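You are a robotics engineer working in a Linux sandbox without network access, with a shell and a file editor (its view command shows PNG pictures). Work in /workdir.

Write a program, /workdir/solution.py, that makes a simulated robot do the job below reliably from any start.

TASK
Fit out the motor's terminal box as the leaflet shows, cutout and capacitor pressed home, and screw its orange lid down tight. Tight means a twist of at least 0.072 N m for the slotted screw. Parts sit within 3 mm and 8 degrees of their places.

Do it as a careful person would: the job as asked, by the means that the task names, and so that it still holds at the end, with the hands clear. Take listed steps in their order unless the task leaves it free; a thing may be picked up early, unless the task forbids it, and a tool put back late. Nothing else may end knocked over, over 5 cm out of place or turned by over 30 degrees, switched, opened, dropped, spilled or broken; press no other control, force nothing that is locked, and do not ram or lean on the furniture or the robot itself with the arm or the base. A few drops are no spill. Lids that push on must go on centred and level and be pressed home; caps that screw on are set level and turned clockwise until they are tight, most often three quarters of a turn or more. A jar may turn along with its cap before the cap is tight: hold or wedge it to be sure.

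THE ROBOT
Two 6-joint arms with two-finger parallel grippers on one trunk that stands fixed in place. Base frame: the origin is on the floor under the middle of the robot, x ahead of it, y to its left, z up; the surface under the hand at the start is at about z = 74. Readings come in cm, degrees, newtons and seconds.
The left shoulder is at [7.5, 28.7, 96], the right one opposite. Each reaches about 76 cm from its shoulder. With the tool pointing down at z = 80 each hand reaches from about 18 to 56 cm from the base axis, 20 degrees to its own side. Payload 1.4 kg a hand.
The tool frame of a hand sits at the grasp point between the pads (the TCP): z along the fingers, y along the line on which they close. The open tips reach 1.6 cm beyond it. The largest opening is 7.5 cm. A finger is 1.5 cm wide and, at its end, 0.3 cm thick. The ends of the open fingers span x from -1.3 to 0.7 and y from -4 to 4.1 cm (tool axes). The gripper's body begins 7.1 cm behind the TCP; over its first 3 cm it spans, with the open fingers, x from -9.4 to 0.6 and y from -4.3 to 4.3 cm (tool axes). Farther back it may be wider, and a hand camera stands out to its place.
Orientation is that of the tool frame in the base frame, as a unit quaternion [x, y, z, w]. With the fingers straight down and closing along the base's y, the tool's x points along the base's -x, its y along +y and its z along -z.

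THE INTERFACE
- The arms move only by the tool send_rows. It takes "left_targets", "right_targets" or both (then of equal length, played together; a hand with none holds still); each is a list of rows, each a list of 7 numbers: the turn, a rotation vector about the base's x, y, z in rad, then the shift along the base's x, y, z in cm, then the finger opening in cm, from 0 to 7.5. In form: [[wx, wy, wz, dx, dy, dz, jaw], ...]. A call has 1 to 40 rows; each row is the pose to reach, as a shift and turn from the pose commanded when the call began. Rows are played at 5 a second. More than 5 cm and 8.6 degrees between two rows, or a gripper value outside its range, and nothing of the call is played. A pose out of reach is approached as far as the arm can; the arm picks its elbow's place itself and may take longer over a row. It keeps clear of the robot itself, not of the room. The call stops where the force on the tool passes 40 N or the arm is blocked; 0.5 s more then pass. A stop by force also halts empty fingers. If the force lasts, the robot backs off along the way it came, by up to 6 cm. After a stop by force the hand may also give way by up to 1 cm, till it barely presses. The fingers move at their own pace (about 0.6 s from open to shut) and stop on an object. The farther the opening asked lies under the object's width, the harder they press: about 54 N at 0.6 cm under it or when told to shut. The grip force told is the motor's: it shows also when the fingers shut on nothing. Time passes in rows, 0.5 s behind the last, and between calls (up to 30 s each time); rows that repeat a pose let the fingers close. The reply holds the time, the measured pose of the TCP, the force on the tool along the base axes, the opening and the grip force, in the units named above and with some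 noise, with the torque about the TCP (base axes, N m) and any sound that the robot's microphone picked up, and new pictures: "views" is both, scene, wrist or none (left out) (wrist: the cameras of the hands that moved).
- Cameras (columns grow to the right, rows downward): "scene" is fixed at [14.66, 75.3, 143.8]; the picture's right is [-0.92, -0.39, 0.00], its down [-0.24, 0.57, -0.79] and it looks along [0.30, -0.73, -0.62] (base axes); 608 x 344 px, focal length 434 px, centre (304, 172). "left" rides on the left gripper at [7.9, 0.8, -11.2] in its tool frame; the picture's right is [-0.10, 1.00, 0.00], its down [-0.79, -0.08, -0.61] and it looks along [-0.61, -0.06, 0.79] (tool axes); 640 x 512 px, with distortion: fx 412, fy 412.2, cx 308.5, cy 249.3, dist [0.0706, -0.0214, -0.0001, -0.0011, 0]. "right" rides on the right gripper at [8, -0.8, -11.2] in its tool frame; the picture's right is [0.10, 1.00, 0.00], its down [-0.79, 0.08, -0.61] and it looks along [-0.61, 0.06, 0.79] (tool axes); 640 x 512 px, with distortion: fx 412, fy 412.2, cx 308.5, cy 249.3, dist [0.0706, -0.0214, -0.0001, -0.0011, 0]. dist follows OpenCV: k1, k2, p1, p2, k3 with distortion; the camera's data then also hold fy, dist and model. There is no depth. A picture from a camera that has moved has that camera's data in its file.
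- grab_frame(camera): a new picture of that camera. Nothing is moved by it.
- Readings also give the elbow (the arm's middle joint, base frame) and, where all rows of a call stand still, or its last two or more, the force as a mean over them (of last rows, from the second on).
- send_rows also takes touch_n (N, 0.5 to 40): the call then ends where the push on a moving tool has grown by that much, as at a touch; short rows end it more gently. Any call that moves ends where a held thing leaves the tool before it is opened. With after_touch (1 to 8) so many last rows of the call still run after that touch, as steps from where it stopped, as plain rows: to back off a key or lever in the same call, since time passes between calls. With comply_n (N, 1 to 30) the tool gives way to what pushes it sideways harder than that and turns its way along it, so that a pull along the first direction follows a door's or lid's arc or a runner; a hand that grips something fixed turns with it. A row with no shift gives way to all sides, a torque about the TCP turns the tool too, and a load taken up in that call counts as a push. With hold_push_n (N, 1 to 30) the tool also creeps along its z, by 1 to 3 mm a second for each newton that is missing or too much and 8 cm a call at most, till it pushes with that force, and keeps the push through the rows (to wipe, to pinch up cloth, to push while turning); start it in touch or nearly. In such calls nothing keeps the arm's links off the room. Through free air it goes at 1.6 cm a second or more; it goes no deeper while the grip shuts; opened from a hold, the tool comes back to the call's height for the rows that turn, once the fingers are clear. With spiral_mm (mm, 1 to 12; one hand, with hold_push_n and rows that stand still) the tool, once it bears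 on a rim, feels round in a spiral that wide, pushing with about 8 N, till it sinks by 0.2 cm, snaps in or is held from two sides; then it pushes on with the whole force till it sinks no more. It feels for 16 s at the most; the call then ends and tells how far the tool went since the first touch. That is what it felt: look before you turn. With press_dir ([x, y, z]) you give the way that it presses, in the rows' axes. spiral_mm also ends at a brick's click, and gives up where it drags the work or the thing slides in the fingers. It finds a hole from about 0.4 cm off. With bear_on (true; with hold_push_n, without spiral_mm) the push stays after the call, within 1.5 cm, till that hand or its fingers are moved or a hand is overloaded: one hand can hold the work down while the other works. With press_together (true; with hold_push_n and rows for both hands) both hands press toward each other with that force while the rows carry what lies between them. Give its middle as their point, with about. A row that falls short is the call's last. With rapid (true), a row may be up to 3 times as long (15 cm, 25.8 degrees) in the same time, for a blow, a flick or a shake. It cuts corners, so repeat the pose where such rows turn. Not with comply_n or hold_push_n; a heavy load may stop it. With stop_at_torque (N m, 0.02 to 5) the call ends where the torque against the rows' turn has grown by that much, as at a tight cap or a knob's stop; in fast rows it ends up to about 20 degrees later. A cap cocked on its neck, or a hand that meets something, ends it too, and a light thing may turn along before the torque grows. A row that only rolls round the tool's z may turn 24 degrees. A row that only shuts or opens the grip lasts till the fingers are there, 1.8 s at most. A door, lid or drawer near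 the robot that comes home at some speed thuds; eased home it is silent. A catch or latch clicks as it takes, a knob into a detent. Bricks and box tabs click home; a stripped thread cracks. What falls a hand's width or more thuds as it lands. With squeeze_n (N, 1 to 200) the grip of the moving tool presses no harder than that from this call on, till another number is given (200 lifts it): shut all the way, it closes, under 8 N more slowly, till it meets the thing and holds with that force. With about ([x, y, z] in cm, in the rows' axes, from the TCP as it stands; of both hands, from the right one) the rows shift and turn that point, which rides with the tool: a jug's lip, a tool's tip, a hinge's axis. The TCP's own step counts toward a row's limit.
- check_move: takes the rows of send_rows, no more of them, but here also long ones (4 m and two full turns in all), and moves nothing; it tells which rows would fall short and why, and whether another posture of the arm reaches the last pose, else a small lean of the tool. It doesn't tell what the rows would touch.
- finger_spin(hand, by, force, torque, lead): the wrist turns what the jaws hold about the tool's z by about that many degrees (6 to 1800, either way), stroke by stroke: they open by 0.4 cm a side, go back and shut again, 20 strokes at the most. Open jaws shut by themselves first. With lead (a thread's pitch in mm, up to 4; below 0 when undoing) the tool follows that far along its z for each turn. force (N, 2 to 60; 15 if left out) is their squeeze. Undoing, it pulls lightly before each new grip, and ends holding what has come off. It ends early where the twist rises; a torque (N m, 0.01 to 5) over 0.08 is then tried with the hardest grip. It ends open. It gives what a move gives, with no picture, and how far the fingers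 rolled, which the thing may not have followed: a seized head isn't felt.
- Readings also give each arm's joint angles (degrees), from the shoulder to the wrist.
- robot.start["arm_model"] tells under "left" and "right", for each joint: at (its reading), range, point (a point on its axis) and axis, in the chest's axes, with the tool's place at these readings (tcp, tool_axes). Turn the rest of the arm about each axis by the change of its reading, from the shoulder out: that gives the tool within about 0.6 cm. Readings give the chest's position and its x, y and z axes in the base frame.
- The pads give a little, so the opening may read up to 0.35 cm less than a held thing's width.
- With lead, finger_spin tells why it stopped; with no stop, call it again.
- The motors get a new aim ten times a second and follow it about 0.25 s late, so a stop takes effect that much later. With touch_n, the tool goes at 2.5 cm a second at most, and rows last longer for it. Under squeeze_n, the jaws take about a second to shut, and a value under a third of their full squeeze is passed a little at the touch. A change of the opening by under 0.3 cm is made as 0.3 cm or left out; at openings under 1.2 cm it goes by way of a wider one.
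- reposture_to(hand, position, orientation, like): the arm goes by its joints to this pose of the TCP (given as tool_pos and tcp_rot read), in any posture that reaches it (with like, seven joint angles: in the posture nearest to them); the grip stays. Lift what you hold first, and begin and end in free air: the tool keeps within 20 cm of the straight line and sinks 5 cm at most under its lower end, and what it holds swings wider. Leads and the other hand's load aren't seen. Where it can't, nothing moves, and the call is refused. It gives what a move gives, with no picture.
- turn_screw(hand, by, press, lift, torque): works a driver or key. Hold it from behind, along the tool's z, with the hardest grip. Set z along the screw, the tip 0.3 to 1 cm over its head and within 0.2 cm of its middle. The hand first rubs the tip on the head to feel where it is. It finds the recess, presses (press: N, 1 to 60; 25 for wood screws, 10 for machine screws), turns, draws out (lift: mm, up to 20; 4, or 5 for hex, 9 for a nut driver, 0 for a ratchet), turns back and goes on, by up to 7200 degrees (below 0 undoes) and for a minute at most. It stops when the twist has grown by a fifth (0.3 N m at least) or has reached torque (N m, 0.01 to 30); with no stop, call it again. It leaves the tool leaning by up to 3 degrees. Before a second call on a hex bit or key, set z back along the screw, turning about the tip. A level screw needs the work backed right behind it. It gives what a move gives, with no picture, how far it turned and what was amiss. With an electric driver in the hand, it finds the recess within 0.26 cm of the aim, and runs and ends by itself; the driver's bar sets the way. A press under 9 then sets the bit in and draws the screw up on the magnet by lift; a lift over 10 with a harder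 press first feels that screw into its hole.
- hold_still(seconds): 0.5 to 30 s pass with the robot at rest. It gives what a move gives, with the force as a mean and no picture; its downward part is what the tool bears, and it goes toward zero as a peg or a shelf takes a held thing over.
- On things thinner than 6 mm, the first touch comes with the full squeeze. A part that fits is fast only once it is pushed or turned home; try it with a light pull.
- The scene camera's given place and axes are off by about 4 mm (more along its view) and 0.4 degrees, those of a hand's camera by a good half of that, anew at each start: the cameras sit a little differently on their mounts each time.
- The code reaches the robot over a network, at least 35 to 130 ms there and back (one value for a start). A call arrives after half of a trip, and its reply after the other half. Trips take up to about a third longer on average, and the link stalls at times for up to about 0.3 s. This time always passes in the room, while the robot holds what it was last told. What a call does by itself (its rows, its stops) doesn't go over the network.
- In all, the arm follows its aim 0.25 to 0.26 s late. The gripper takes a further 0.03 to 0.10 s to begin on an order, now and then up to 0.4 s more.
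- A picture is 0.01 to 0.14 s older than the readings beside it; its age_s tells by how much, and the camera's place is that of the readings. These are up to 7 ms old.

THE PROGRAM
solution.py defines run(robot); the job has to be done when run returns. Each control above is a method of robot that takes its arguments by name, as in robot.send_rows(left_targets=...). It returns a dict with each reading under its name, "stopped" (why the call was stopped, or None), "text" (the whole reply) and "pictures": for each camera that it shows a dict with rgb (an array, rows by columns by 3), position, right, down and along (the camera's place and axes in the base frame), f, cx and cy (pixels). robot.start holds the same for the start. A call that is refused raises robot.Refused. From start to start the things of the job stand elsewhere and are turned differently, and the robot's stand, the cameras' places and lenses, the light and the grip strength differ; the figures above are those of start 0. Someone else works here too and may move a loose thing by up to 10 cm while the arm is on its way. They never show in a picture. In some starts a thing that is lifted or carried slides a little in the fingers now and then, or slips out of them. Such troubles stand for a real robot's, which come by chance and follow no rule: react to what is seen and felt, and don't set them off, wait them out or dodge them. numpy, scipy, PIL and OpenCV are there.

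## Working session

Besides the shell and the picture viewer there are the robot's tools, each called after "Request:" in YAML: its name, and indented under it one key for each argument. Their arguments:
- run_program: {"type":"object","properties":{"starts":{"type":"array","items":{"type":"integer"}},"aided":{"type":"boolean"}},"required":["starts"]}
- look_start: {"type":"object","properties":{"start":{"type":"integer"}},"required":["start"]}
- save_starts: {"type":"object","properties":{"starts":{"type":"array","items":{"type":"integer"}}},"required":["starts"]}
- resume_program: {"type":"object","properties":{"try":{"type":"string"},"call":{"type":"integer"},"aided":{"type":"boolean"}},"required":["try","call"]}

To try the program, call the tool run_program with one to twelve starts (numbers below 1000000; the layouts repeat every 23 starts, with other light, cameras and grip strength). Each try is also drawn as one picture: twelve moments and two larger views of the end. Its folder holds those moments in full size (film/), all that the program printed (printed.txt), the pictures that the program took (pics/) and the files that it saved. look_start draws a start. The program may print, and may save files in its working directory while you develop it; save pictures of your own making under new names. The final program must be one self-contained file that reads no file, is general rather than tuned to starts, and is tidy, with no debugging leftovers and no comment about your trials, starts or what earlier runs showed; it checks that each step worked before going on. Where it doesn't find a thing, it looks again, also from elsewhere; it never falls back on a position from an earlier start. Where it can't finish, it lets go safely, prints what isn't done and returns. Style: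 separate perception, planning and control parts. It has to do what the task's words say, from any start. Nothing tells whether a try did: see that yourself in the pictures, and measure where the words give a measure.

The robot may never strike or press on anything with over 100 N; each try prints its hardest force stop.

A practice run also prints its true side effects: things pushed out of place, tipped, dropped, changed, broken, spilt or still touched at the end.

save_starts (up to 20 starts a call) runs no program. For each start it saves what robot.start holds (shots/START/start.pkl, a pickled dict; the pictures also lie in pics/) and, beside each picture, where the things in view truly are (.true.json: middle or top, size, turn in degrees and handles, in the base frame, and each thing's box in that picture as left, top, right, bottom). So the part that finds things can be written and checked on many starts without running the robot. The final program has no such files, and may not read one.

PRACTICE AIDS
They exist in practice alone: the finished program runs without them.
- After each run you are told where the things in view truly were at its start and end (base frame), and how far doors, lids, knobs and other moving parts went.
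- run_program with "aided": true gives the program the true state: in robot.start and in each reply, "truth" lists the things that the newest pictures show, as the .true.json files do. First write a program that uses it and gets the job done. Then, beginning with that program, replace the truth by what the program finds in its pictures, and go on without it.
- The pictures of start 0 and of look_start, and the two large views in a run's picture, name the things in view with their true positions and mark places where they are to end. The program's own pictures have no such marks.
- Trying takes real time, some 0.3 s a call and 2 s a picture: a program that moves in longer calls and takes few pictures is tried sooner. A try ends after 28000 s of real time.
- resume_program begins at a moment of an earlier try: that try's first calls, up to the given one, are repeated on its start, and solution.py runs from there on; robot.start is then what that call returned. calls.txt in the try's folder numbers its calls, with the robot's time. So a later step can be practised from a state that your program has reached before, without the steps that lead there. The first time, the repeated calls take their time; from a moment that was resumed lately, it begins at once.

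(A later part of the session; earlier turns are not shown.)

```bash
cd /workdir; cat src/37_bench.py src/50_control.py
```

```text
# ======================================================================================
# Perception: the bench's wood, what stands on it, and which part lies where.
# ======================================================================================

CELL, TALLEST = 1.0, 27


def hues(image):
    """How warm, how green and how bright each pixel is."""
    red, green, blue = np.moveaxis(image, -1, 0)
    total = red + blue + 4
    return np.stack([(red - blue) / total, (2 * green - red - blue) / total, (red + green + blue) / 3 + 1], -1)


def wood_colour(views, box):
    """The bench's warmth and greenness in these pictures, taken from a ring around the motor."""
    ring = np.vstack([circle(*box[:2, 3], TABLE_Z, radius, 90)[:, :3] for radius in (11, 15, 19)])
    seen = [hues(view.lookup(view.image, view.project(ring[in_sight(view, view.pose, ring, box)]))) for view in views]
    return np.median(np.vstack(seen), 0)[:2]


def ramp(values, low, high):
    return np.clip((values - low) / (high - low), 0, 1).astype(np.float32)


def convex_outline(mask, share):
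    """The convex hull of those pieces of a mask that have at least this share of the largest one's size."""
    _, labels, stats, _ = cv2.connectedComponentsWithStats(mask.astype(np.uint8))
    sizes = stats[:, cv2.CC_STAT_AREA] * (np.arange(len(stats)) > 0)
    hull = np.zeros(mask.shape, np.uint8)
    if sizes.max() > 0:
        fill_hull(hull, np.argwhere((sizes >= share * sizes.max())[labels])[:, ::-1])
    return hull > 0


class Tones:
    """A picture against the wood around each pixel: its warmth, its light, the wood itself and all grey things."""

    def __init__(self, view):
        warm, green, light = np.moveaxis(hues(view.image), -1, 0)
        warm = warm / view.wood[0]
        alike = (np.abs(green - view.wood[1]) < 0.04) & (warm > 0.55) & (warm < 1.25) & ~view.blind
        typical = alike & (np.abs(warm - 1) < 0.12)
        level = np.median(light[typical]) if typical.sum() > 500 else np.median(light)
        weight = grown(alike & (light < 2.2 * level) & (light > 0.3 * level), -2).astype(np.float32)

        def blurred(image):
            small = cv2.resize(image.astype(np.float32), None, fx=0.125, fy=0.125, interpolation=cv2.INTER_AREA)
            return cv2.resize(cv2.GaussianBlur(small, (0, 0), 2.5), image.shape[::-1])

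        share = blurred(weight) + 0.01
        self.warm = (warm * share / (blurred(weight * warm) + 0.01)).astype(np.float32)
        self.light = (light * share / (blurred(weight * light) + 0.01 * level)).astype(np.float32)
        seam = 2 * int(0.08 * view.focal[0] / max(view.pose[2, 3] - TABLE_Z, 10) + 0.6) + 1
        seamless = cv2.morphologyEx(self.light, cv2.MORPH_CLOSE, np.ones((seam, seam)))
        self.grey = np.maximum(ramp(self.warm, 0.9, 0.5) * ramp(self.warm, -1.6, -1.0), ramp(seamless, 0.47, 0.27))
        wood = alike & (np.abs(self.warm - 1) < 0.22) & (self.light > 0.4) & (self.light < 1.6)
        self.wood = cv2.medianBlur(wood.astype(np.uint8), 5) > 0
        self.beyond = ~grown(convex_outline(self.wood, 0.15), -2)


@functools.lru_cache(maxsize=6)
def tones(view):
    return Tones(view)


class Clutter:
    """A map of the bench: where bare wood was seen, and how high unknown things may stand everywhere else."""

    def __init__(self, box, radius=62):
        steps = np.arange(-radius, radius + 1)
        self.cells = np.stack(np.meshgrid(box[0, 3] + steps, box[1, 3] + steps, TABLE_Z, indexing="ij"), -1)[:, :, 0]
        self.pose, self.extent = shift(*box[:2, 3], TABLE_Z), np.array([radius, radius, TALLEST])
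        self.bare, self.height = np.zeros(self.cells.shape[:2], int), np.full(self.cells.shape[:2], TALLEST)
        self.known, self.slack = np.zeros(self.bare.shape, bool), 0.0
        self.explain(MOTOR, box, 3)
        self.explain(PLATFORM, np.eye(4), 1)

    def carve(self, view):
        """Lowers the map to wherever the picture shows wood beyond."""
        inner = cv2.distanceTransform(np.pad(tones(view).wood, 1).astype(np.uint8), cv2.DIST_L2, 3)[1:-1, 1:-1]
        into_camera = inverse(view.pose)
        for level in range(TALLEST):
            wanted = self.height > level if level else np.ones(self.height.shape, bool)
            local = apply(into_camera, self.cells[wanted] + level * Z)
            pixels, depth = view.lens(local), local[:, 2]
            room = view.lookup(inner, pixels) * view.inside(pixels) * depth / view.focal[0]
            free = np.zeros_like(wanted)
            free[wanted] = (room > 0.25 + 0.012 * depth) & (depth > 3) & (depth < 75)
            self.height[free] = level
            self.bare += free & (level == 0)

    def footprint(self, shape, pose, margin):
        mask = np.zeros(self.bare.shape, np.uint8)
        fill_hull(mask, (apply(pose, shape.points) - self.cells[0, 0])[:, 1::-1])
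        return grown(mask, margin)

    def explain(self, shape, pose, margin=2):
        """Takes a thing that is known by itself off the map."""
        self.known |= self.footprint(shape, pose, margin)

    def rebuild(self):
        """Works out the bench's outline and the distances to the clutter. A thin shaft may have been carved
        away, so whatever is not low counts as tall."""
        self.top = convex_outline(grown(grown(self.bare > 0, -1), 1), 1.0)
        height = np.where(grown(self.top, -1) & ~self.known, self.height, 0)
        height = np.where(grown(height > 6, 1), TALLEST, np.where(height > 1, np.maximum(height - 2, 2), 0))
        self.field = ndimage.distance_transform_edt(np.arange(TALLEST + 12) >= height[..., None]).astype(np.float32)

    def distance(self, points):
        return ndimage.map_coordinates(self.field, (points - self.cells[0, 0]).T, order=1, mode="nearest") + self.slack

    def on_top(self, place):
        return grown(self.top, 2)[tuple(np.clip(np.round(place - self.cells[0, 0])[:2], 0, len(self.top) - 1).astype(int))]


class Spot:
    """A patch in one picture that might be a part: its place on the bench and its area in square cm."""

    def __init__(self, view, place, area, clearness):
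        self.view, self.place, self.area, self.clearness = view, place, area, clearness


def off_bench(view, box):
    """The pixels that show the hand, the motor or what is beyond the bench."""
    ahead = apply(inverse(view.pose), [box[:3, 3] - 7 * Z])[0, 2] > 0
    return view.blind | tones(view).beyond | (view.paint(MOTOR, box, 4) & ahead)


def find_spots(view, box):
    """The grey or orange patches of a picture that have wood around them."""
    tone, hidden, spots = tones(view), off_bench(view, box), []
    for region, level, areas in ((tone.grey, 0.6, (0.25, 30)), (redness(view), 1.5, (35, 260))):
        count, labels, stats, centres = cv2.connectedComponentsWithStats(((region > 0.5) & ~hidden).astype(np.uint8))
        places = view.on_level(centres, TABLE_Z + level)
        distances = np.linalg.norm(places - view.pose[:3, 3], axis=1)
        depths = np.maximum(apply(inverse(view.pose), places)[:, 2], 1)
        area = stats[:, cv2.CC_STAT_AREA] * depths**3 / distances / view.focal.prod()
        for label in np.flatnonzero((area > areas[0]) & (area < areas[1]) & (distances < 65)):
            width = int(0.5 * view.focal[0] / distances[label]) + 1
            patch = np.pad(labels == label, 2 * width)
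            ring = grown(patch, 2 * width) & ~grown(patch, width)
            seen = np.pad(~hidden, 2 * width)[ring]
            wood = np.pad(tone.wood & ~hidden, 2 * width)[ring]
            if label and seen.mean() > 0.3 and wood.sum() > 0.5 * seen.sum():
                spots.append(Spot(view, places[label], area[label], wood.mean() * wood.sum() / seen.sum() * 30 / (15 + distances[label])))
    return spots


def group_spots(spots):
    """Lists of the spots that show one and the same thing, the clearest first."""
    groups = []
    for spot in sorted(spots, key=lambda s: -s.clearness):
        apart = [np.linalg.norm((g[0].place - spot.place)[:2]) - 0.45 * np.sqrt(g[0].area) for g in groups]
        apart = [a + 9 * ((g[0].area > 32) != (spot.area > 32)) for a, g in zip(apart, groups)]
        if apart and min(apart) < 1.1:
            groups[int(np.argmin(apart))].append(spot)
        else:
            groups.append([spot])
    return groups


def marks_score(view, part, pose):
    """How well the picture's colours agree with the part's white, black and brass faces, from -1 to 1."""
    if not part.marks:
        return 0.6
    points, normals, colours = (np.array(column) for column in zip(*part.marks))
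    eye = (inverse(pose) @ view.pose)[:3, 3]
    facing = np.sum(unit(eye - points) * normals, 1)
    pixels = view.project(points, pose)
    weight = np.clip(2.5 * facing - 0.8, 0, 1) * view.sees(pixels)
    around = pixels[:, None] + np.vstack([np.zeros(2), CORNERS]) * 0.1 * view.focal[0] / np.linalg.norm(eye)
    light = ramp(sample(tones(view).light, around).max(1), 0.75, 1.15)
    warm = ramp(sample(tones(view).warm, around).max(1), 0.45, 0.8)
    agree = np.select([colours == "black", colours == "brass"], [1 - light, light * warm], light * (1 - warm))
    return np.sum(weight * (2 * agree - 1)) / (weight.sum() + 0.5)


def part_region(view, part):
    return redness(view) if part is LID else tones(view).grey


def rough_matches(view, part, poses, reach, hidden):
    """A score for each pose of a resting part, and the pose moved by up to reach cm to where it matches best."""
    vote = np.where(hidden, 0, 2 * part_region(view, part) - 1).astype(np.float32)
    pixels = int(reach * view.focal[0] / np.linalg.norm(poses[0][:3, 3] - view.pose[:3, 3])) + 1
    matches = [cover_score(view, part.shape, pose, vote, pixels) for pose in poses]
    return np.array([score + 0.25 * marks_score(view, part, pose) for score, pose in matches]), [m[1] for m in matches]


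def refine_resting(view, part, pose, hidden):
    """The exact fit of a resting part from a rough pose."""
    prior = turned_belief(pose[:3, :3], (0.7, 0.7, 15), (1, 1, 0.15))
    fit = fit_shape(view, part.shape, pose, prior, (6, 4, 3), part_region(view, part), hidden)
    return fit_shape(view, part.shape, fit.pose, prior, (3, 2, 2), None, hidden, pose)


class Thing:
    """A part as it lies on the bench; the lead is that of its score over any other way to lie."""

    def __init__(self, part, rest, pose, score=1.0, lead=1.0):
        self.part, self.rest, self.score, self.lead = part, rest, score, lead
        self.pose = part.resting(rest, pose[:3, 3], heading((pose @ inverse(part.rests[rest]))[:3, 0]))

    def shows_as(self, spot):
        near = np.linalg.norm((spot.place - self.pose[:3, 3])[:2]) < 1.6 + self.part.radius / 3
        return near and self.part.areas[0] < spot.area < self.part.areas[1]


def recognise(spots, part, box):
    """The part's best match to some spots of one thing, judged by all of them and fitted to the first."""
    ways = [(rest, yaw) for rest in range(len(part.rests)) for yaw in range(0, part.yaw_range(rest), 12)]
    scores, matches = np.array([-0.04 * (rest > 0) for rest, _ in ways]), []
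    for spot in spots:
        place = spot.view.on_level(spot.view.project([spot.place]), part.rests[0][2, 3])[0]
        hidden = off_bench(spot.view, box)
        poses = [part.resting(rest, place, yaw) for rest, yaw in ways]
        score, moved = rough_matches(spot.view, part, poses, 0.3 + part.radius / 3, hidden)
        scores += spot.clearness * score / sum(s.clearness for s in spots)
        matches.append((moved, hidden))
    best = int(scores.argmax())
    rest, yaw = ways[best]
    rivals = [s for s, (r, y) in zip(scores, ways) if r != rest or abs(wrap(y - yaw, part.yaw_range(r))) > 40]
    fit = refine_resting(spots[0].view, part, matches[0][0][best], matches[0][1])
    return Thing(part, rest, fit.pose, scores[best], scores[best] - max(rivals))


def assign(groups, wanted, box):
    """The things that these groups of spots most likely are, as many of the wanted parts as can be found."""
    groups = [group for group in groups if group[0].clearness > 0.17]
    merit, things = np.zeros((len(groups), len(wanted))), {}
    for row, group in enumerate(groups):
        support = min(1.0, 2 * sum(spot.clearness for spot in group)) ** 0.5
        for part in set(wanted):
            if part.areas[0] < group[0].area < part.areas[1]:
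                things[row, part] = recognise(group[:4], part, box)
                merit[row, [w is part for w in wanted]] = max(support * things[row, part].score - 0.45, 0)
    return [things[row, wanted[k]] for row, k in zip(*linear_sum_assignment(-merit)) if merit[row, k] > 0]


def fit_held(view, part, grip):
    """The fit of a part in the fingers, from a rough grip: its pose in the tool's frame."""
    prior = turned_belief(grip[:3, :3], (0.7, 2.5, 0.7), (0.25, 0.03, 0.25))
    return fit_shape(view, part.shape, view.tool @ grip, prior, (8, 6, 4, 3, 2))


# ======================================================================================
# Control of one arm. Poses and postures are true ones: the readings corrected by the calibration.
# ======================================================================================


class Trouble(Exception):
    """A step went wrong in a way that looking again and starting over may mend."""


class Stopped(Trouble):
    """The robot ended a call early."""


class Hand:
    def __init__(self, robot, name):
        self.robot, self.name = robot, name
        self.told, self.arm, self.mount, self.wood = Arm(name), Arm(name), CAMERA_MOUNT[name], None
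        self.take(robot.start)
        self.command, self.lead = self.read.copy(), np.zeros(6)
        self.jaw = float(np.clip(self.opening, 0, FULL_OPENING))

    def take(self, reply):
        """Fuses the rounded joint angles and the rounded tool pose of a reply."""
        name, side = self.name, 1 if self.name == "left" else -1
        angles = np.radians(reply[name + "_joint angles"])[[0, 1, 3, 4, 5, 6]]
        joints = (angles - (0, 0, 0, 0, np.pi / 2, 0)) * (-side, 1, 1, 1, side, side)
        tool = frame(Rotation.from_quat(reply[name + "_tcp_rot"]).as_matrix(), reply[name + "_tool_pos"])
        model = self.told.forward(joints)
        miss = np.r_[log_rot(tool[:3, :3] @ model[:3, :3].T), tool[:3, 3] - model[:3, 3], np.zeros(6)]
        scale = np.r_[[1e-3] * 3, [7e-3] * 3, [6e-4] * 6]
        rows = np.vstack([self.told.jacobian(joints), np.eye(6)]) / scale[:, None]
        self.read = joints + np.linalg.lstsq(rows, miss / scale, rcond=None)[0]
        self.opening, self.force = reply[name + "_opening"], np.array(reply[name + "_force"])
        self.reply = reply

    @property
    def posture(self):
        return self.read + self.arm.offsets

    @property
    def pose(self):
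        return self.arm.forward(self.posture)

    def play(self, commands, jaws, **options):
        """Plays one row for each command (joint angles as they are read)."""
        origin, tools = self.told.forward(self.command), self.told.forward(np.array(commands))
        rows = np.c_[log_rot(tools[:, :3, :3] @ origin[:3, :3].T), tools[:, :3, 3] - origin[:3, 3], jaws]
        self.take(self.robot.send_rows(**{self.name + "_targets": rows.tolist()}, **options))
        self.command, self.jaw = commands[-1], jaws[-1]
        if self.reply["stopped"] or "out of reach" in self.reply["text"]:
            self.command, self.lead = self.read.copy(), np.zeros(6)
            raise Stopped(self.reply["stopped"] or f"a pose was out of the {self.name} arm's reach")

    def send(self, commands, pace=1.0, **options):
        """Goes through commands, split into rows of a length that the robot takes."""
        rows, last = [], self.command
        for command in commands:
            probe = self.told.forward(last + (command - last) * np.linspace(0, 1, 9)[:, None])
            length = np.linalg.norm(np.diff(probe[:, :3, 3], axis=0), axis=1).max() * 8 / 3.5
            turn = max(angle_between(probe[:-1], probe[1:]).max() * 8 / 8.0, np.degrees(np.abs(command - last).max()) / 9.0)
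            count = int(max(length, turn) / pace) + 1
            rows += [last + (command - last) * k / count for k in range(1, count + 1)]
            last = command
        for first in range(0, len(rows), 20):
            self.play(rows[first : first + 20], [self.jaw] * len(rows[first : first + 20]), **options)

    def rest(self, rows=2):
        self.send([self.command] * rows)

    def follow(self, postures, pace=1.0, **options):
        self.send([q - self.arm.offsets + self.lead for q in postures], pace, **options)

    def reach(self, pose, pace=0.5, **options):
        """Goes straight to a pose."""
        here = self.pose
        turn, way = log_rot(pose[:3, :3] @ here[:3, :3].T), pose[:3, 3] - here[:3, 3]
        count = int(max(np.linalg.norm(way) / 3.0, np.degrees(np.linalg.norm(turn)) / 6.0) / pace) + 1
        shares = np.arange(1, count + 1) / count
        poses = np.array([frame(exp_rot(s * turn) @ here[:3, :3], here[:3, 3] + s * way) for s in shares])
        self.follow(self.arm.solve(poses), **options)

    def settle(self, pose, tolerance=(0.08, 0.08, 0.2), tries=4, point=(0, 0, TIP_Z)):
        """Goes to a pose in free air and corrects the command till the arm has come to rest close to it."""
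        goal = self.arm.solve(pose)
        for _ in range(tries):
            self.reach(pose)
            miss = (apply(pose, [point]) - apply(self.pose, [point]))[0]
            if np.all(np.abs(miss) < tolerance) and angle_between(pose, self.pose) < 1.0:
                return True
            self.lead = np.clip(self.lead + 0.7 * (goal - self.posture), -0.08, 0.08)
        return False

    def set_jaw(self, opening, squeeze=200):
        self.jaw = float(np.clip(opening, 0, FULL_OPENING))
        self.send([self.command], squeeze_n=squeeze)

    def look(self):
        view = View(self.robot.grab_frame(camera=self.name)["pictures"][self.name])
        view.read = self.told.solve(view.pose @ inverse(CAMERA_MOUNT[self.name]))
        view.hand, view.opening = self.name, self.opening
        return self.place(view)

    def place(self, view):
        """Gives one of this hand's views the camera pose that the present calibration implies."""
        view.tool = self.arm.forward(view.read + self.arm.offsets)
        view.pose, view.wood = view.tool @ self.mount, self.wood
        view.blind = view.paint(finger_shape(view.opening, np.vstack([FINGER, FINGER_ROOT[1:]])), view.tool, 3)
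        view.blind[BODY_ROW:] = True
        return view
```

```bash
cd /workdir; cat src/40_planning.py
```

```text
# ======================================================================================
# Planning: what is in the way, free paths, viewpoints, grasps and regrasps.
# ======================================================================================

FAR = 4.0
JOINT_REACH = np.array([40.0, 40.0, 35.0, 22.0, 16.0, 10.0])


class Obstacle:
    """A cuboid whose edges along its z may be rounded, as far as to a cylinder."""

    def __init__(self, pose, half, rounding=0.0):
        self.pose, self.half, self.rounding = pose, np.array(half, float), rounding
        self.extent = np.abs(pose[:3, :3]) @ self.half

    def distance(self, points):
        out = np.abs((points - self.pose[:3, 3]) @ self.pose[:3, :3]) - self.half
        section = out[:, :2] + self.rounding
        side = np.linalg.norm(np.maximum(section, 0), axis=1) + np.minimum(section.max(1), 0) - self.rounding
        return np.hypot(np.maximum(side, 0), np.maximum(out[:, 2], 0)) + np.minimum(np.maximum(side, out[:, 2]), 0)


def bounds(pose, points):
    low, high = np.min(points, 0), np.max(points, 0)
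    return Obstacle(pose @ frame(pos=(low + high) / 2), (high - low) / 2)


def part_obstacles(part, pose):
    if part is CAPACITOR:
        return [Obstacle(pose @ frame(rx(90), (0, -0.4, 0)), (1.45, 1.45, 3.1), 1.45)]
    return [bounds(pose, solid) for solid in part.shape.solids] if part is LID else [bounds(pose, part.shape.points)]


def motor_obstacles(box):
    def barrel(y0, y1, radius):
        return Obstacle(box @ frame(rx(90), (0, (y0 + y1) / 2, -8.3)), (radius, radius, (y1 - y0) / 2), radius)

    things = [barrel(-7, 7, 5.7), barrel(7, 10, 5.0), barrel(-9.6, -7, 3.6), barrel(-11.8, -9, 0.8)]
    things += [bounds(box, MOTOR_FOOT)] + [bounds(box, s) for s in BOX.solids]
    things += [Obstacle(box @ shift(x, y, -1.2), (0.6, 0.6, 1.2), 0.6) for x, y, _ in HOLES]
    things += [bounds(box, cuboid(-0.9, 0.9, -1.1, 1.1, -0.6, 0) + SOCKET)]
    for side in (-1, 1):
        things += [bounds(box, cuboid(x - 0.25, x + 0.25, side, side * 1.8, 0, 2.4) + CLIPS) for x in (-1.65, 1.65)]
    return things


STAND = [
    bounds(np.eye(4), PLATFORM.points),
    Obstacle(shift(-3, 0, 130), (4, 4, 42), 4),
    Obstacle(shift(5, 0, 60), (9, 9, 27), 9),
]


def ball_grid(xs, ys, z, radius):
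    return [(x, y, z, radius) for x in xs for y in ys]


def hand_balls(name, opening):
    """Spheres (x, y, z, radius) in the tool's frame that stand for the fingers, the gripper and its camera."""
    sections, balls = np.vstack([FINGER, FINGER_ROOT[1:]])[::-1], []
    for z in (1.37, 1.0, 0.55, 0.0, -0.7, -1.5, -2.4, -3.5, -4.8, -6.2):
        back, front, thick = (np.interp(z, sections[:, 0], sections[:, k]) for k in (1, 2, 3))
        count = int(np.ceil((front - back - thick) / max(0.45, 0.9 * thick))) + 1
        xs = np.linspace(back + thick / 2, front - thick / 2, count)
        balls += ball_grid(xs, np.array([-1, 1]) * (opening + thick) / 2, z, thick / 2 * (1 if z > -1 else 1.25))
    balls += ball_grid(np.linspace(-8.3, -0.5, 4), np.linspace(-3.3, 3.3, 4), -8.5, 1.9)
    camera = CAMERA_MOUNT[name][:3, 3] - CAMERA_MOUNT[name][:3, 2]
    balls += [(*camera, 2.4), (-4.4, 0, -12.5, 3.7), (-4.4, 0, -16.6, 4.0)]
    return np.array(balls + ball_grid((0.8, 2.8, 4.8), (camera[1] / 2,), -12.0, 1.1))


def carried_balls(part, grip):
    axes = [np.linspace(a, b, int((b - a) / 1.6) + 2) for a, b in zip(part.low, part.high)]
    points = np.stack(np.meshgrid(*axes), -1).reshape(-1, 3)
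    return np.c_[apply(grip, points), np.full(len(points), 0.1)]


def place_balls(arm, postures, balls):
    """Centres and radii of the hand's spheres and then the arm's, for an array of postures."""
    tool, axes, joints = arm.chain(postures)
    shoulder, elbow, pitch, wrist = (joints[:, k] for k in (1, 2, 3, 4))
    links = [wrist + 4.5 * axes[:, 4], pitch] + [pitch + t * (elbow - pitch) for t in (0.2, 0.4, 0.6, 0.8, 1)]
    links += [shoulder + t * (elbow - shoulder) for t in (0.7, 0.45, 0.2)]
    radii = np.r_[balls[:, 3], 3.3, 4.5, 4, 4, 4.5, 5, 5, 4, 4, 4]
    return np.concatenate([apply(tool, balls[:, :3]), np.stack(links, 1)], 1), radii


def arm_obstacles(arm, posture, opening):
    """An arm at rest, for the other one to keep away from."""
    tool, _, joints = arm.chain(posture)
    things = [bounds(tool, cuboid(-9.4, 1, -3 - opening / 2, 3 + opening / 2, -20, TIP_Z))]
    things += [bounds(tool, cuboid(0, 11, -3, 3, -14.5, -9.5))]
    for a, b in zip(joints[1:4], joints[2:5]):
        turn = Rotation.align_vectors([b - a], [Z])[0].as_matrix()
        things.append(Obstacle(frame(turn, (a + b) / 2), (5.5, 5.5, np.linalg.norm(b - a) / 2 + 5), 5.5))
    return things


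class Space:
    """The room in which one arm may move."""

    def __init__(self, arm, obstacles, floor=TABLE_Z):
        self.arm, self.name, self.obstacles, self.floor = arm, arm.name, STAND + list(obstacles), floor

    def distance(self, points, reach):
        """How far points are from the nearest obstacle, where that is less than reach."""
        gap = np.full(len(points), float(reach))
        low, high = points.min(0) - reach, points.max(0) + reach
        for thing in self.obstacles:
            centre = thing.pose[:3, 3]
            if np.all(centre + thing.extent > low) and np.all(centre - thing.extent < high):
                near = np.flatnonzero(np.abs(points[:, 2] - centre[2]) < thing.extent[2] + reach)
                near = near[np.all(np.abs(points[near, :2] - centre[:2]) < thing.extent[:2] + reach, 1)]
                gap[near] = np.minimum(gap[near], thing.distance(points[near]))
        return gap

    def gaps(self, postures, balls):
        """The clearance of each of the hand's spheres, then of the arm's, for each posture."""
        centres, radii = place_balls(self.arm, postures, balls)
        gap = self.distance(centres.reshape(-1, 3), FAR + 5).reshape(centres.shape[:2])
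        gap = np.minimum(gap, centres[..., 2] - self.floor)
        hand = slice(0, len(balls))
        for own in (centres[:, -1:], centres[:, -2:-1], centres[:, -3:-2], self.arm.base - 2 * Z):
            gap[:, hand] = np.minimum(gap[:, hand], np.linalg.norm(centres[:, hand] - own, axis=2) - 5.5)
        return np.minimum(gap - radii, FAR)[:, :-1]

    def clearance(self, postures, balls):
        return self.gaps(np.atleast_2d(postures), balls).min(1)

    def strain(self, postures):
        """A cost that grows towards the joints' limits and a straight elbow; infinite beyond them."""
        room = self.arm.room(postures)
        bend = np.degrees(postures[..., 2] - JOINT_LOW[2])
        cost = (np.maximum(12 - room, 0) / 6) ** 2 + (np.maximum(30 - bend, 0) / 15) ** 2
        return np.where(room > 3, cost, np.inf)

    def work_cost(self, tools, opening, touch=0.1):
        """The cost of working at these tool poses; only the fingertips may come as close as touch."""
        postures = self.arm.solve(tools)
        cost = self.strain(postures)
        open_ = np.flatnonzero(np.isfinite(cost))
        if len(open_):
            balls = hand_balls(self.name, opening)
            need = np.r_[np.interp(balls[:, 2], (-7, -2, 0.5), (0.6, 0.3, touch)), np.full(9, 1.0)]
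            spare = (self.gaps(postures[open_], balls) - need) / (need + 0.3 - touch)
            least = spare.min(1)
            cost[open_] += np.where(least > 0, 1.5 * np.maximum(1 - least, 0) ** 2, np.inf)
        return cost


def between(a, b, step=1.5):
    count = int(np.linalg.norm((b - a) * JOINT_REACH) / step) + 1
    return a + (b - a) * np.arange(1, count + 1)[:, None] / count


def plan_path(space, start, goal, balls, rng):
    """Postures from start to goal that keep well clear except near these two; None if none are found."""
    ends = np.array([start, goal])
    at_ends = space.clearance(ends, balls) - 0.15
    low, high = space.arm.limits()
    low, high = np.minimum(low + 0.07, ends.min(0)), np.maximum(high - 0.07, ends.max(0))

    def free_part(a, b, margin):
        steps = between(a, b)
        away = np.linalg.norm((steps[:, None] - ends) * JOINT_REACH, axis=2)
        need = np.minimum(margin, (at_ends + 0.06 * margin * away).min(1))
        for first in range(0, len(steps), 12):
            blocked = space.clearance(steps[first : first + 12], balls) < need[first : first + 12]
            if blocked.any():
                return steps[: first + blocked.argmax()], False
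        return steps, True

    def grow(tree, target, margin):
        near = int(np.argmin(np.linalg.norm((np.array([q for q, _ in tree]) - target) * JOINT_REACH, axis=1)))
        steps, whole = free_part(tree[near][0], target, margin)
        if len(steps):
            tree.append((steps[-1] if whole else steps[len(steps) * 2 // 3], near))
        return len(steps) > 0, whole

    def branch(tree):
        path, at = [], len(tree) - 1
        while at is not None:
            path.append(tree[at][0])
            at = tree[at][1]
        return path

    for margin, rounds in ((3.0, 120), (1.8, 250), (0.9, 400)):
        if free_part(start, goal, margin)[1]:
            return [start, goal]
        trees = [[(start, None)], [(goal, None)]]
        for k in range(rounds):
            own, other = trees[k % 2], trees[1 - k % 2]
            spread = rng.choice([0.15, 0.4, 0.9])
            target = np.clip(ends[k % 2] + rng.normal(0, spread, 6) - (0, spread, 0, 0, 0, 0), low, high)
            if grow(own, target, margin)[0] and grow(other, own[-1][0], margin)[1]:
                path = branch(trees[0])[::-1] + branch(trees[1])[1:]
                for _ in range(12):
                    i = rng.integers(len(path) - 2) if len(path) > 2 else 0
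                    j = rng.integers(i + 1, len(path) - 1) if len(path) > 2 else 0
                    a, b = (path[n] + rng.random() * (path[n + 1] - path[n]) for n in (i, j))
                    if free_part(a, b, margin)[1]:
                        path = path[: i + 1] + [a, b] + path[j + 1 :]
                return path
    return None


class Grasps:
    """All ways to hold a part: the tool's pose in the part's frame, the width and a cost for each."""

    def __init__(self, part):
        tools, self.width, self.cost = [], [], []
        for rank, (axis, width, centres) in enumerate(part.holds):
            across = np.roll(axis, 1)
            for side in (axis, -axis):
                turns = np.array([np.cross(side, across), side, across]).T @ ry(np.arange(0, 360, 5))
                for off_centre, centre in enumerate(centres):
                    for shallow, (x, z) in enumerate(part.pads):
                        tools.append(frame(turns, centre - turns @ (x, 0, z)))
                        self.width += [width] * len(turns)
                        self.cost += [0.3 * rank + 0.4 * shallow + 0.6 * (off_centre > 0)] * len(turns)
        self.tool, self.width, self.cost = np.vstack(tools), np.array(self.width), np.array(self.cost)


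def lean_cost(tools):
    """Upright tools are preferred, and those whose camera looks down on the work."""
    lean = np.degrees(np.arccos(np.clip(-tools[..., 2, 2], -1, 1)))
    sight = np.degrees(np.arccos(np.clip(0.5 * tools[..., 2, 0] - 0.866 * tools[..., 2, 2], -1, 1)))
    return np.where(lean < 66, (lean / 40) ** 2 + (sight / 65) ** 4, np.inf)


class Station:
    """A pose at which a part is taken or left, with the jaws' spare opening and the height to come from."""

    def __init__(self, pose, spare, rise, touch=0.1):
        self.pose, self.spare, self.rise, self.touch = pose, spare, rise, touch

    def rough_costs(self, space, grasps):
        tools = self.pose @ grasps.tool
        cost = lean_cost(tools)
        open_ = np.flatnonzero(np.isfinite(cost))
        cost[open_] += space.strain(space.arm.solve(tools[open_]))
        return cost

    def costs(self, space, grasps, wanted):
        """The cost of each wanted grasp here, with the straight way up from it."""
        cost = np.where(wanted, self.rough_costs(space, grasps), np.inf)
        for width in np.unique(grasps.width):
            opening = min(width + self.spare, FULL_OPENING)
            for height, weight in ((0, 1.0), (self.rise, 0.3), (self.rise / 3, 0.0)):
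                open_ = np.flatnonzero(np.isfinite(cost) & (grasps.width == width))
                more = space.work_cost(shift(z=height) @ self.pose @ grasps.tool[open_], opening, self.touch)
                cost[open_] += np.where(np.isfinite(more), weight * np.minimum(more, 99), np.inf)
        return cost


class Move:
    """One pick and place: by which hand, with which grasp, and whereto."""

    def __init__(self, hand, tool, width, target, final, cost):
        self.hand, self.tool, self.width, self.target, self.final, self.cost = hand, tool, width, target, final, cost


def plan_moves(part, source, goals, stops, spaces, bias=0.0):
    """The cheapest chain of moves from a station to one of the goals, by way of stops on the bench if needed."""
    grasps = Grasps(part)
    own = np.tile(grasps.cost + 4.0, len(spaces))
    everything = np.ones(len(own), bool)

    def exact(station, wanted):
        return np.concatenate([station.costs(s, grasps, w) for s, w in zip(spaces, np.split(wanted, len(spaces)))])

    def move(column, target, final, cost):
        hand, index = divmod(column, len(grasps.cost))
        return Move(spaces[hand].name, grasps.tool[index], grasps.width[index], target, final, cost)

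    take = exact(source, everything) + own + bias
    at_goals = np.array([exact(goal, everything) for goal in goals])
    leave = 2 * at_goals.min(0)
    if not (np.isfinite(take).any() and np.isfinite(leave).any()):
        return None
    column = int(np.argmin(take + leave))
    best = [move(column, goals[at_goals[:, column].argmin()], True, (take + leave)[column])]
    if best[0].cost < take.min() + leave.min() + 4.0:
        return best
    stops = stops()
    table = np.array([np.concatenate([s.rough_costs(space, grasps) for space in spaces]) for s in stops])
    checked = np.zeros(len(stops), bool)
    for most in (2, 3, 4):
        while len(stops):
            held, rested = [take], []
            for _ in range(most - 1):
                rested.append((held[-1] + table).min(1))
                held.append((rested[-1][:, None] + table).min(0) + own)
            column = int(np.argmin(held[-1] + leave))
            cost = (held[-1] + leave)[column]
            if not cost < best[0].cost:
                break
            moves, used = [move(column, goals[at_goals[:, column].argmin()], True, cost)], []
            for before, at_stop in zip(held[-2::-1], rested[::-1]):
                used.append(int(np.argmin(at_stop + table[:, column])))
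                column = int(np.argmin(before + table[used[-1]]))
                moves.insert(0, move(column, stops[used[-1]], False, cost))
            if checked[used].all():
                best = moves
                break
            for row in set(used):
                if not checked[row]:
                    table[row], checked[row] = exact(stops[row], np.isfinite(table[row])), True
        if np.isfinite(best[0].cost):
            return best
    return None


def viewpoints(space, target, distances, opening, rng, steepest=50.0, aim=(0.0, -0.27), count=2500, keep=300):
    """Postures from which the hand's camera has a free view of a point, each with a cost."""
    slant, around, spin = steepest * np.sqrt(rng.random(count)), *rng.uniform(0, 360, (2, count))
    camera = rz(around) @ ry(180 - slant) @ rz(spin)
    sight = camera @ unit(np.array([*aim, 1.0]))
    distance = rng.uniform(*distances, count)
    eyes = target - sight * distance[:, None]
    postures = space.arm.solve(frame(camera, eyes) @ inverse(CAMERA_MOUNT[space.name]))
    cost = space.strain(postures) + (np.degrees(np.arccos(-sight[:, 2])) / steepest) ** 2 + distance / distances[1]
    keep = np.argsort(cost)[: min(keep, np.isfinite(cost).sum())]
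    if not len(keep):
        return postures[:0], cost[:0]
    postures, cost, eyes = postures[keep], cost[keep], eyes[keep]
    way = target + (eyes - target)[:, None] * np.linspace(0.2, 1, 12)[:, None]
    in_sight = space.distance(way.reshape(-1, 3), 2).reshape(len(eyes), -1).min(1) > 1.2
    good = in_sight & (space.clearance(postures, hand_balls(space.name, opening)) > 2.5)
    return postures[good], cost[good]


def spread_out(postures, cost, count, used=()):
    """Some of the postures, as unlike each other and the used ones as can be had cheaply."""
    chosen = list(used)
    for _ in range(min(count, len(postures))):
        apart = np.linalg.norm(postures[:, None] - np.array(chosen), axis=2).min(1) if chosen else 0
        chosen.append(postures[np.argmax(apart - 0.25 * cost)])
    return chosen[len(used) :]


def tour(postures, start):
    left = list(postures)
    while left:
        start = left.pop(int(np.argmin(np.linalg.norm((np.array(left) - start) * JOINT_REACH, axis=1))))
        yield start


def in_sight(view, camera, points, box):
    """Which points on the bench a camera with this view's lens would show clearly."""
    local, eye = apply(inverse(camera), points), camera[:3, 3]
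    distance = np.linalg.norm(local, axis=1)
    clear = (local[:, 2] > 1) & (distance < 55) & (eye[2] - points[:, 2] > 0.55 * distance)
    clear &= view.sees(view.lens(local), 20)
    into_box = inverse(box)
    clear[clear] = ~PLATFORM.hides(points[clear], eye, -1.5)
    clear[clear] = ~MOTOR.hides(apply(into_box, points[clear]), apply(into_box, [eye])[0], -1.5)
    return clear


def plan_sweep(spaces, views, points, box, rng, times=2, most=16):
    """Postures for each arm from which, together with the views so far, the points are all seen often enough."""
    wanted = times - sum(in_sight(view, view.pose, points, box).astype(int) for view in views)
    options = []
    for space in spaces:
        postures = np.radians(rng.uniform((-110, -45, 40, 0, -50, -110), (110, 55, 130, 85, 50, 110), (2500, 6)))
        postures = postures[space.strain(postures) < 1]
        postures = postures[space.clearance(postures, hand_balls(space.name, FULL_OPENING)) > 2.5][:350]
        lens = next(view for view in views if view.hand == space.name)
        cameras = space.arm.forward(postures) @ CAMERA_MOUNT[space.name]
        options += [(space.name, q, in_sight(lens, c, points, box)) for q, c in zip(postures, cameras)]
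    chosen = {space.name: [] for space in spaces}
    for _ in range(most):
        gains = np.array([seen for _, _, seen in options]) @ np.maximum(wanted, 0) ** 2
        if gains.max() < 6:
            break
        name, posture, seen = options.pop(int(gains.argmax()))
        chosen[name].append(posture)
        wanted = wanted - seen
    return chosen
```

```bash
cd /workdir; cat src/60_job.py; cat dev/exp12.py dev/harness.py dev/lib.py
```

```text
# ======================================================================================
# The job.
# ======================================================================================

PARKED = {"left": np.radians([50, -25, 105, 70, 0, 0]), "right": np.radians([-50, -25, 105, 70, 0, 0])}
ABOVE_ALL = TABLE_Z + 22


class Workcell:
    """The two arms and all that is known about the bench; moves the arms through free air and looks."""

    def __init__(self, robot):
        self.robot, self.rng = robot, np.random.default_rng(0)
        self.hands = {name: Hand(robot, name) for name in HANDS}
        self.usable, self.out = list(self.hands.values()), list(self.hands.values())
        self.box, self.clutter, self.scene = None, None, None
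        self.loose, self.placed, self.views, self.sightings = [], [], [], {}

    def space(self, hand, without=None, planned=True):
        """The room for a hand, with the other arm parked or, if not planned ahead, where it is."""
        other = next(h for h in self.hands.values() if h is not hand)
        things = arm_obstacles(other.arm, PARKED[other.name] if planned else other.posture, FULL_OPENING)
        if self.box is not None:
            things += motor_obstacles(self.box)
        if self.clutter is None:
            return Space(hand.arm, things, ABOVE_ALL)
        things += [o for part, seat in self.placed for o in part_obstacles(part, self.box @ seat)]
        things += [o for thing in self.loose if thing is not without for o in part_obstacles(thing.part, thing.pose)]
        return Space(hand.arm, things + [self.clutter])

    def drive(self, hand, posture, without=None, load=None):
        balls = hand_balls(hand.name, max(hand.jaw, hand.opening))
        balls = balls if load is None else np.vstack([balls, load])
        path = plan_path(self.space(hand, without, False), hand.posture, posture, balls, self.rng)
        if path is None:
            raise Trouble(f"no free path for the {hand.name} arm")
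        hand.lead = np.zeros(6)
        hand.follow(path[1:] + [posture] * 3)

    def park(self, hand):
        if hand in self.out:
            self.drive(hand, PARKED[hand.name])
            self.out.remove(hand)

    def travel(self, hand, posture, without=None, load=None):
        """Moves a hand to a posture, with the other one out of the way."""
        for other in [h for h in self.out if h is not hand]:
            self.park(other)
        self.out = [hand]
        self.drive(hand, posture, without, load)

    def visit(self, hand, postures):
        """Takes a picture from each of the postures that can be reached."""
        hand.jaw, views = FULL_OPENING, []
        for posture in tour(postures, hand.posture):
            try:
                self.travel(hand, posture)
            except Trouble:
                continue
            views.append(hand.look())
        return views

    def view_box(self, hand, count):
        space, middle = self.space(hand), self.box[:3, 3] - Z
        for distances in ((21, 32), (30, 45)):
            postures, cost = viewpoints(space, middle, distances, FULL_OPENING, self.rng, 55, count=5000, keep=1500)
            if len(postures) > 10:
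                break
        used = [view.read for view, fit in self.sightings.items() if fit and view.hand == hand.name]
        self.views += self.visit(hand, spread_out(postures, cost, count, used))

    def calibrate(self):
        """Fits both arms' models and the box's pose to all pictures so far."""
        for hand in self.hands.values():
            own = [view for view in self.views if view.hand == hand.name]
            if len(own) > 2:
                hand.mount = find_mount(own[-12:])
        for view in self.views:
            if view not in self.sightings:
                fit = sight_box(self.hands[view.hand].place(view))
                self.sightings[view] = fit and Fit(inverse(view.pose) @ fit.pose, fit.information)
        seen = {view: fit for view, fit in self.sightings.items() if fit}
        if not seen:
            raise Trouble("the terminal box is not where it was seen")
        poses = np.array([view.pose @ fit.pose for view, fit in seen.items()])
        apart = np.linalg.norm(poses[:, None, :3, 3] - poses[:, :3, 3], axis=2) + angle_between(poses[:, None], poses) / 3
        middle = int(apart.sum(1).argmin())
        seen = dict(item for item, near in zip(seen.items(), apart[middle] < 12) if near)
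        self.box = frame(rz(heading(poses[middle, :3, 0])), (*poses[middle, :2, 3], RIM_Z))
        rows = [(view.hand, view.read, self.hands[view.hand].mount @ fit.pose, fit) for view, fit in seen.items()]
        arms, self.box, misses = calibrate(rows, self.box)
        for hand in self.hands.values():
            hand.arm = arms[hand.name]
            hand.wood = wood_colour([view for view in self.views if view.hand == hand.name], self.box)
        for view in self.views:
            self.hands[view.hand].place(view)
        good = [row[0] for row, miss in zip(rows, misses) if miss < 6]
        self.usable = [hand for hand in self.hands.values() if good.count(hand.name) > 1]
        return misses

    def find_box(self):
        """Looks for the box with the scene camera and, if that doesn't show it, with the hands' cameras."""
        self.scene = View(self.robot.grab_frame(camera="scene")["pictures"]["scene"])
        score, pose = max((search_box(v) for v in (self.scene, View(self.robot.start["pictures"]["scene"]))), key=first)
        for bearing in (0, -35, 35, -70, 70):
            for hand in self.hands.values():
                if score > 0.45:
                    self.box = pose
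                    return
                self.views += self.visit(hand, [np.radians([bearing, -15, 85, 70, 0, 0])])
                score, pose = search_box(self.views[-1])
        raise Trouble("the terminal box was not found")

    def bench_points(self, spacing=4.0, radius=44.0):
        steps = np.arange(-radius, radius + 1, spacing)
        points = np.array([(x, y, 0) for x in steps for y in steps if np.hypot(x, y) < radius])
        points += (*self.box[:2, 3], TABLE_Z)
        reach = np.min([np.linalg.norm(points[:, :2] - base[:2], axis=1) for base in ARM_BASE.values()], 0)
        return points[(reach < 78) & (points[:, 0] > 8)]

    def survey(self):
        for hand in self.hands.values():
            self.park(hand)
        self.find_box()
        for hand in self.hands.values():
            self.view_box(hand, 5)
        self.calibrate()
        spaces = [self.space(hand) for hand in self.usable]
        sweep = plan_sweep(spaces, self.views, self.bench_points(), self.box, self.rng)
        for hand in sorted(self.usable, key=lambda h: h not in self.out):
            self.views += self.visit(hand, sweep[hand.name])
        self.calibrate()

    def map_bench(self, wanted):
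        self.clutter, self.loose = Clutter(self.box), []
        self.take_stock(self.study(self.views), wanted)

    def study(self, views):
        """Enters pictures into the map, and returns the groups of spots that they show."""
        spots = []
        for view in views:
            self.clutter.carve(view)
            spots += find_spots(view, self.box)
        self.clutter.rebuild()
        return group_spots([spot for spot in spots if self.clutter.on_top(spot.place)])

    def take_stock(self, groups, wanted):
        found = assign([g for g in groups if not any(thing.shows_as(g[0]) for thing in self.loose)], wanted, self.box)
        for thing in found:
            self.clutter.explain(thing.part.shape, thing.pose)
        self.clutter.rebuild()
        self.loose += found
        return found

    def look_at(self, place, distance, earlier=(), along=None, hands=None):
        """A picture of a place from a side unlike those of earlier ones, if possible along a level direction."""
        for distances in ((distance, 1.3 * distance), (1.3 * distance, 2 * distance), (2 * distance, 55)):
            options = []
            for hand in hands or self.usable:
                postures, cost = viewpoints(self.space(hand), place, distances, FULL_OPENING, self.rng, count=4000)
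                sights = unit(place - (hand.arm.forward(postures) @ hand.mount)[:, :3, 3])
                cost += 0.01 * np.linalg.norm((postures - hand.posture) * JOINT_REACH, axis=1) + 0.4 * (hand not in self.out)
                for view in earlier:
                    cost += 3 * np.exp(-8 * np.sum((sights - unit(place - view.pose[:3, 3])) ** 2, 1))
                if along is not None:
                    cost -= 4 * np.minimum(np.abs(sights @ along), 0.65)
                options += [(cost[k], hand, postures[k]) for k in np.argsort(cost)[:2]]
            for _, hand, posture in sorted(options, key=first):
                seen = self.visit(hand, [posture])
                if seen:
                    return seen[0]
        raise Trouble(f"no view of {np.round(place[:2])} can be had")

    def inspect(self, thing):
        """Looks at a loose part from close by till it is clear how it lies; returns whether it is still there."""
        part, views, spots, seen = thing.part, [], [], None
        for _ in range(4):
            along = thing.pose[:3, 1] if part is CAPACITOR else None
            views.append(self.look_at(thing.pose[:3, 3], max(17, 3.2 * part.radius), views, along))
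            spots += [g[0] for g in self.study(views[-1:]) if thing.shows_as(g[0])]
            seen = spots and recognise(sorted(spots, key=lambda spot: -spot.clearness), part, self.box)
            if seen and seen.score > 0.6 and seen.lead > (0.1 if part is CAPACITOR else 0.03):
                break
            if not seen and len(views) > 1:
                break
        if not seen or seen.score < 0.55:
            self.loose.remove(thing)
            return False
        thing.rest, thing.pose = seen.rest, seen.pose
        return True
from harness import *
import traceback
def tw(P): t=twist(P); return np.r_[np.degrees(t[:3]),t[3:]]
def lean(P): return int(np.degrees(np.arccos(-P[2,2]))*(1 if P[2,0]>0 else -1))
KEY={BLOCK:'block',CUTOUT:'cutout',CAPACITOR:'capac',GROMMET:'grommet',LID:'lid',SCREW:'slotted'}
def truth(spy,c,part):
    m=[t for t in c.truth if 'motor' in t['name']][0]; B=frame(rz(m['yaw']+90),[*m['centre'][:2],88.6])@shift(0,.9,0)
    return [(apply(inverse(B),[t['centre']])[0].round(2).tolist(),t['tilt'],wrap(t['yaw']-m['yaw'])) for t in spy.true(KEY[part]) if t['centre'][2]>76.5]
def pick(c,spy,thing,mv):
    part=thing.part; h=c.hands[mv.hand]; h.jaw=min(7.5,mv.width+1.2)
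    c.travel(h,h.arm.solve(shift(z=2.5)@thing.pose@mv.tool))
    v=h.look(); hid=off_bench(v,c.box); sc,P=rough_matches(v,part,[thing.pose],1.5,hid); f=refine_resting(v,part,P[0],v.blind)
    print('refit',sc.round(2),round(f.share,2),tw(inverse(thing.pose)@f.pose)); save_overlay(f'{spy.n}_pre',v,[(part.shape,f.pose)],f.pose[:3,3],160,3)
    pose=Thing(part,thing.rest,f.pose).pose; pose[2,3]=f.pose[2,3]; T=pose@mv.tool
    h.settle(shift(z=.8)@T,(.1,.1,.3),3); h.reach(T); print('down',(h.pose-T)[:3,3])
    h.set_jaw(mv.width-.7); print('closed',h.opening,h.reply[h.name+'_gripper_force'])
    grip=inverse(h.pose)@pose; grip[1,3]=inverse(mv.tool)[1,3]; grip[:3,:3]=mv.tool[:3,:3].T
    h.reach(shift(z=2.5)@h.pose); h.rest(); v=h.look(); f=fit_held(v,part,grip); g=inverse(v.tool)@f.pose
    print('held',round(f.share,2),grip[:3,3],g[:3,3],np.degrees(log_rot(g[:3,:3]@grip[:3,:3].T))); save_overlay(f'{spy.n}_held',v,[(part.shape,f.pose)],f.pose[:3,3],160,3)
    c.loose.remove(thing); return h,g
class Ins:
    def __init__(s,c,spy,h,part,g,seat): s.c,s.h,s.part,s.g,s.seat,s.box,s.spy=c,h,part,g,seat,c.box,spy
    def at(s,z,dx=0,dy=0): return s.box@shift(dx,dy,z)@s.seat@inverse(s.g)
    def now(s): return tw(inverse(s.box)@s.h.pose@s.g@inverse(s.seat@shift()))[:3].round(1),(inverse(s.box)@s.h.pose@s.g-s.seat)[:3,3]
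    def see(s,name):
        v=s.h.look(); f=fit_held(v,s.part,s.g); s.g=inverse(v.tool)@f.pose; cov=v.paint(s.part.shape,f.pose,3)
        for p,q in s.c.placed: cov|=v.paint(p.shape,s.box@q,4)
        b=fit_shape(v,BOX,s.box,belief(1,.5),(12,8,5,3,2,2),covered=cov); d=tw(inverse(s.box)@b.pose); s.box=b.pose
        print(name,'box',round(b.share,2),b.count,d[3:],'part',round(f.share,2),s.g[:3,3],'now',*s.now(),truth(s.spy,s.c,s.part),s.h.opening)
        save_overlay(f'{s.spy.n}_{name}',v,[(BOX,b.pose),(s.part.shape,f.pose)],f.pose[:3,3],240,2)
def plan(c,thing):
    part=thing.part; sp=[c.space(h,thing) for h in c.usable]
    goals=[Station(c.box@g,.5,1.0-g[2,3]-part.low[2],.1) for g in part.seats]
    mv=plan_moves(part,Station(thing.pose,1.2,2.5,.15),goals,lambda:[],sp)[0]
    print(part.name,mv.hand,'w',mv.width,'lean',lean(thing.pose@mv.tool),lean(mv.target.pose@mv.tool),'cost',round(mv.cost,1),inverse(mv.tool)[:3,3]); return mv
def fetch(c,spy,part):
    thing=[t for t in c.loose if t.part is part][0]; old=thing.pose
    print('inspect',c.inspect(thing),thing.rest,tw(inverse(old)@thing.pose)); mv=plan(c,thing)
    h,g=pick(c,spy,thing,mv); I=Ins(c,spy,h,part,g,inverse(c.box)@mv.target.pose)
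    c.travel(h,h.arm.solve(I.at(mv.target.rise)),load=carried_balls(part,g)); I.see('above'); return I
ENTRY={BLOCK:1.0,CUTOUT:.54,CAPACITOR:1.9,GROMMET:1.9}
def start(robot,n):
    spy,c=resume(robot,f'/workdir/runs/{"027" if n==8 else "028"}_start{n}/survey.ck')
    for h in c.hands.values():
        own=[v for v in c.views if v.hand==h.name]; h.wood=wood_colour(own,c.box)
        for v in own: h.place(v)
    c.map_bench(list(PARTS)+[SCREW]*3); return spy,c
def run(robot):
    try:
        spy,c=start(robot,21)
        for part in (BLOCK,):
            I=fetch(c,spy,part); h=I.h; e=ENTRY[part]
            h.settle(I.at(e+.35),(.05,.05,.15),5); I.see('near'); c.I=I; dump(c,spy,'near')
            for k in range(4):
                h.settle(I.at(e+.3),(.04,.04,.15),5); print(' aim',*I.now())
                h.reach(I.at(-.2),.15); h.rest(1); print(' down',*I.now(),h.force); I.see('down')
                if I.now()[1][2]<e-.55: break
    except Exception: traceback.print_exc()
import lib, pickle, io, os, time, json
from lib import *
class Spy:
    """wraps the robot: counts calls, logs replies, keeps the truth"""
    def __init__(s,robot,n=0):
        s.r=robot; s.start=robot.start; s.n=n; s.log=[]; s.Refused=robot.Refused; s.truth=robot.start.get('truth'); s.t=robot.start.get('time',0); s.last=robot.start; s.tag=''
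    def __getattr__(s,k):
        f=getattr(s.r,k)
        def call(**kw):
            r=f(**kw); s.n+=1
            if r.get('pictures') and 'truth' in r: s.truth=r['truth']
            s.t=r.get('time',s.t); s.last=r
            extra=note(r)
            if extra and k!='grab_frame': print(f'  [{s.n} t={s.t}] {extra[:260]}')
            q={a:b for a,b in r.items() if a!='pictures'}
            if r.get('pictures'): q['pictures']={c:{**p,'rgb':cv2.imencode('.png',p['rgb'])[1]} for c,p in r['pictures'].items()}
            s.log.append((s.n,k,kw,q,s.tag))
            return r
        return call
    def save(s): pickle.dump(s.log,open('spy.pkl','wb'))
    def true(s,name): return [t for t in s.truth or [] if name in t['name']]
def note(r):
    return ' | '.join(l for l in r['text'].split('\n') if l.strip() and not any(l.startswith(p) for p in ('time:','left_','right_','chest','left joints','right joints')))
BYNAME={p.name:p for p in PARTS}
class P(pickle.Pickler):
    def persistent_id(s,o): return 'robot' if isinstance(o,Spy) else o.name if isinstance(o,Part) else None
def dump(obj,spy,name):
    with open(f'{name}.ck','wb') as f: P(f).dump((spy.n,obj))
    print(f'CHECKPOINT {name} call {spy.n} t={spy.t}')
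def load(path,spy):
    class U(pickle.Unpickler):
        def persistent_load(s,i): return spy if i=='robot' else BYNAME[i]
    n,obj=U(open(path,'rb')).load()
    if spy: spy.n=n
    return obj
def spylog(run):
    L=pickle.load(open(f'/workdir/runs/{run}/spy.pkl','rb'))
    for e in L:
        for p in e[3].get('pictures',{}).values(): p['rgb']=cv2.imdecode(p['rgb'],1)
    return L
def save_overlay(name,view,items,centre=None,size=200,sc=3):
    crop=None if centre is None else (*view.project(np.array([centre]))[0],size,size)
    cv2.imwrite(f'{name}.jpg',overlay(view,items,sc if crop else 1,crop,.65))
def true_box(spy):
    m=spy.true('motor')[0]; return frame(rz(m['yaw']+90),[*m['centre'][:2],88.6])@shift(0,.9,0)
def resume(robot,path):
    spy=Spy(robot); c=load(path,spy)
    for h in c.hands.values(): h.take(spy.start)
    return spy,c
import glob,sys
sys.path[:0]=['/workdir/tools','/workdir/dev']
for _f in sorted(glob.glob('/workdir/src/*.py')): exec(compile(open(_f).read(),_f,'exec'))
np.set_printoptions(precision=2,suppress=True,linewidth=170)
def overlay(view,items,sc=2,crop=None,gamma=1):
    im=cv2.resize((255*(view.rgb[...,::-1]/255.)**gamma).astype(np.uint8),None,fx=sc,fy=sc,interpolation=cv2.INTER_CUBIC)
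    for k,(shape,pose) in enumerate(items):
        s=silhouette(view,shape,pose); eye=(inverse(pose)@view.pose)[:3,3]
        if len(shape.edges): s=np.vstack([s,shape.edges[~shape.hides(shape.edges[:,:3],eye)]])
        for u in (view.project(s[:,:3],pose)+.5)*sc-.5:
            if np.abs(u).max()<1e4: cv2.circle(im,tuple(int(v) for v in (u*16).round()),10,[(0,255,0),(255,255,0),(255,0,255)][k%3],-1,cv2.LINE_AA,4)
    if crop is not None:
        u,v,w,h=crop; u=int(np.clip(u-w//2,0,view.size[0]-w)); v=int(np.clip(v-h//2,0,view.size[1]-h))
        im=im[int(v*sc):int((v+h)*sc),int(u*sc):int((u+w)*sc)]
    return im
```

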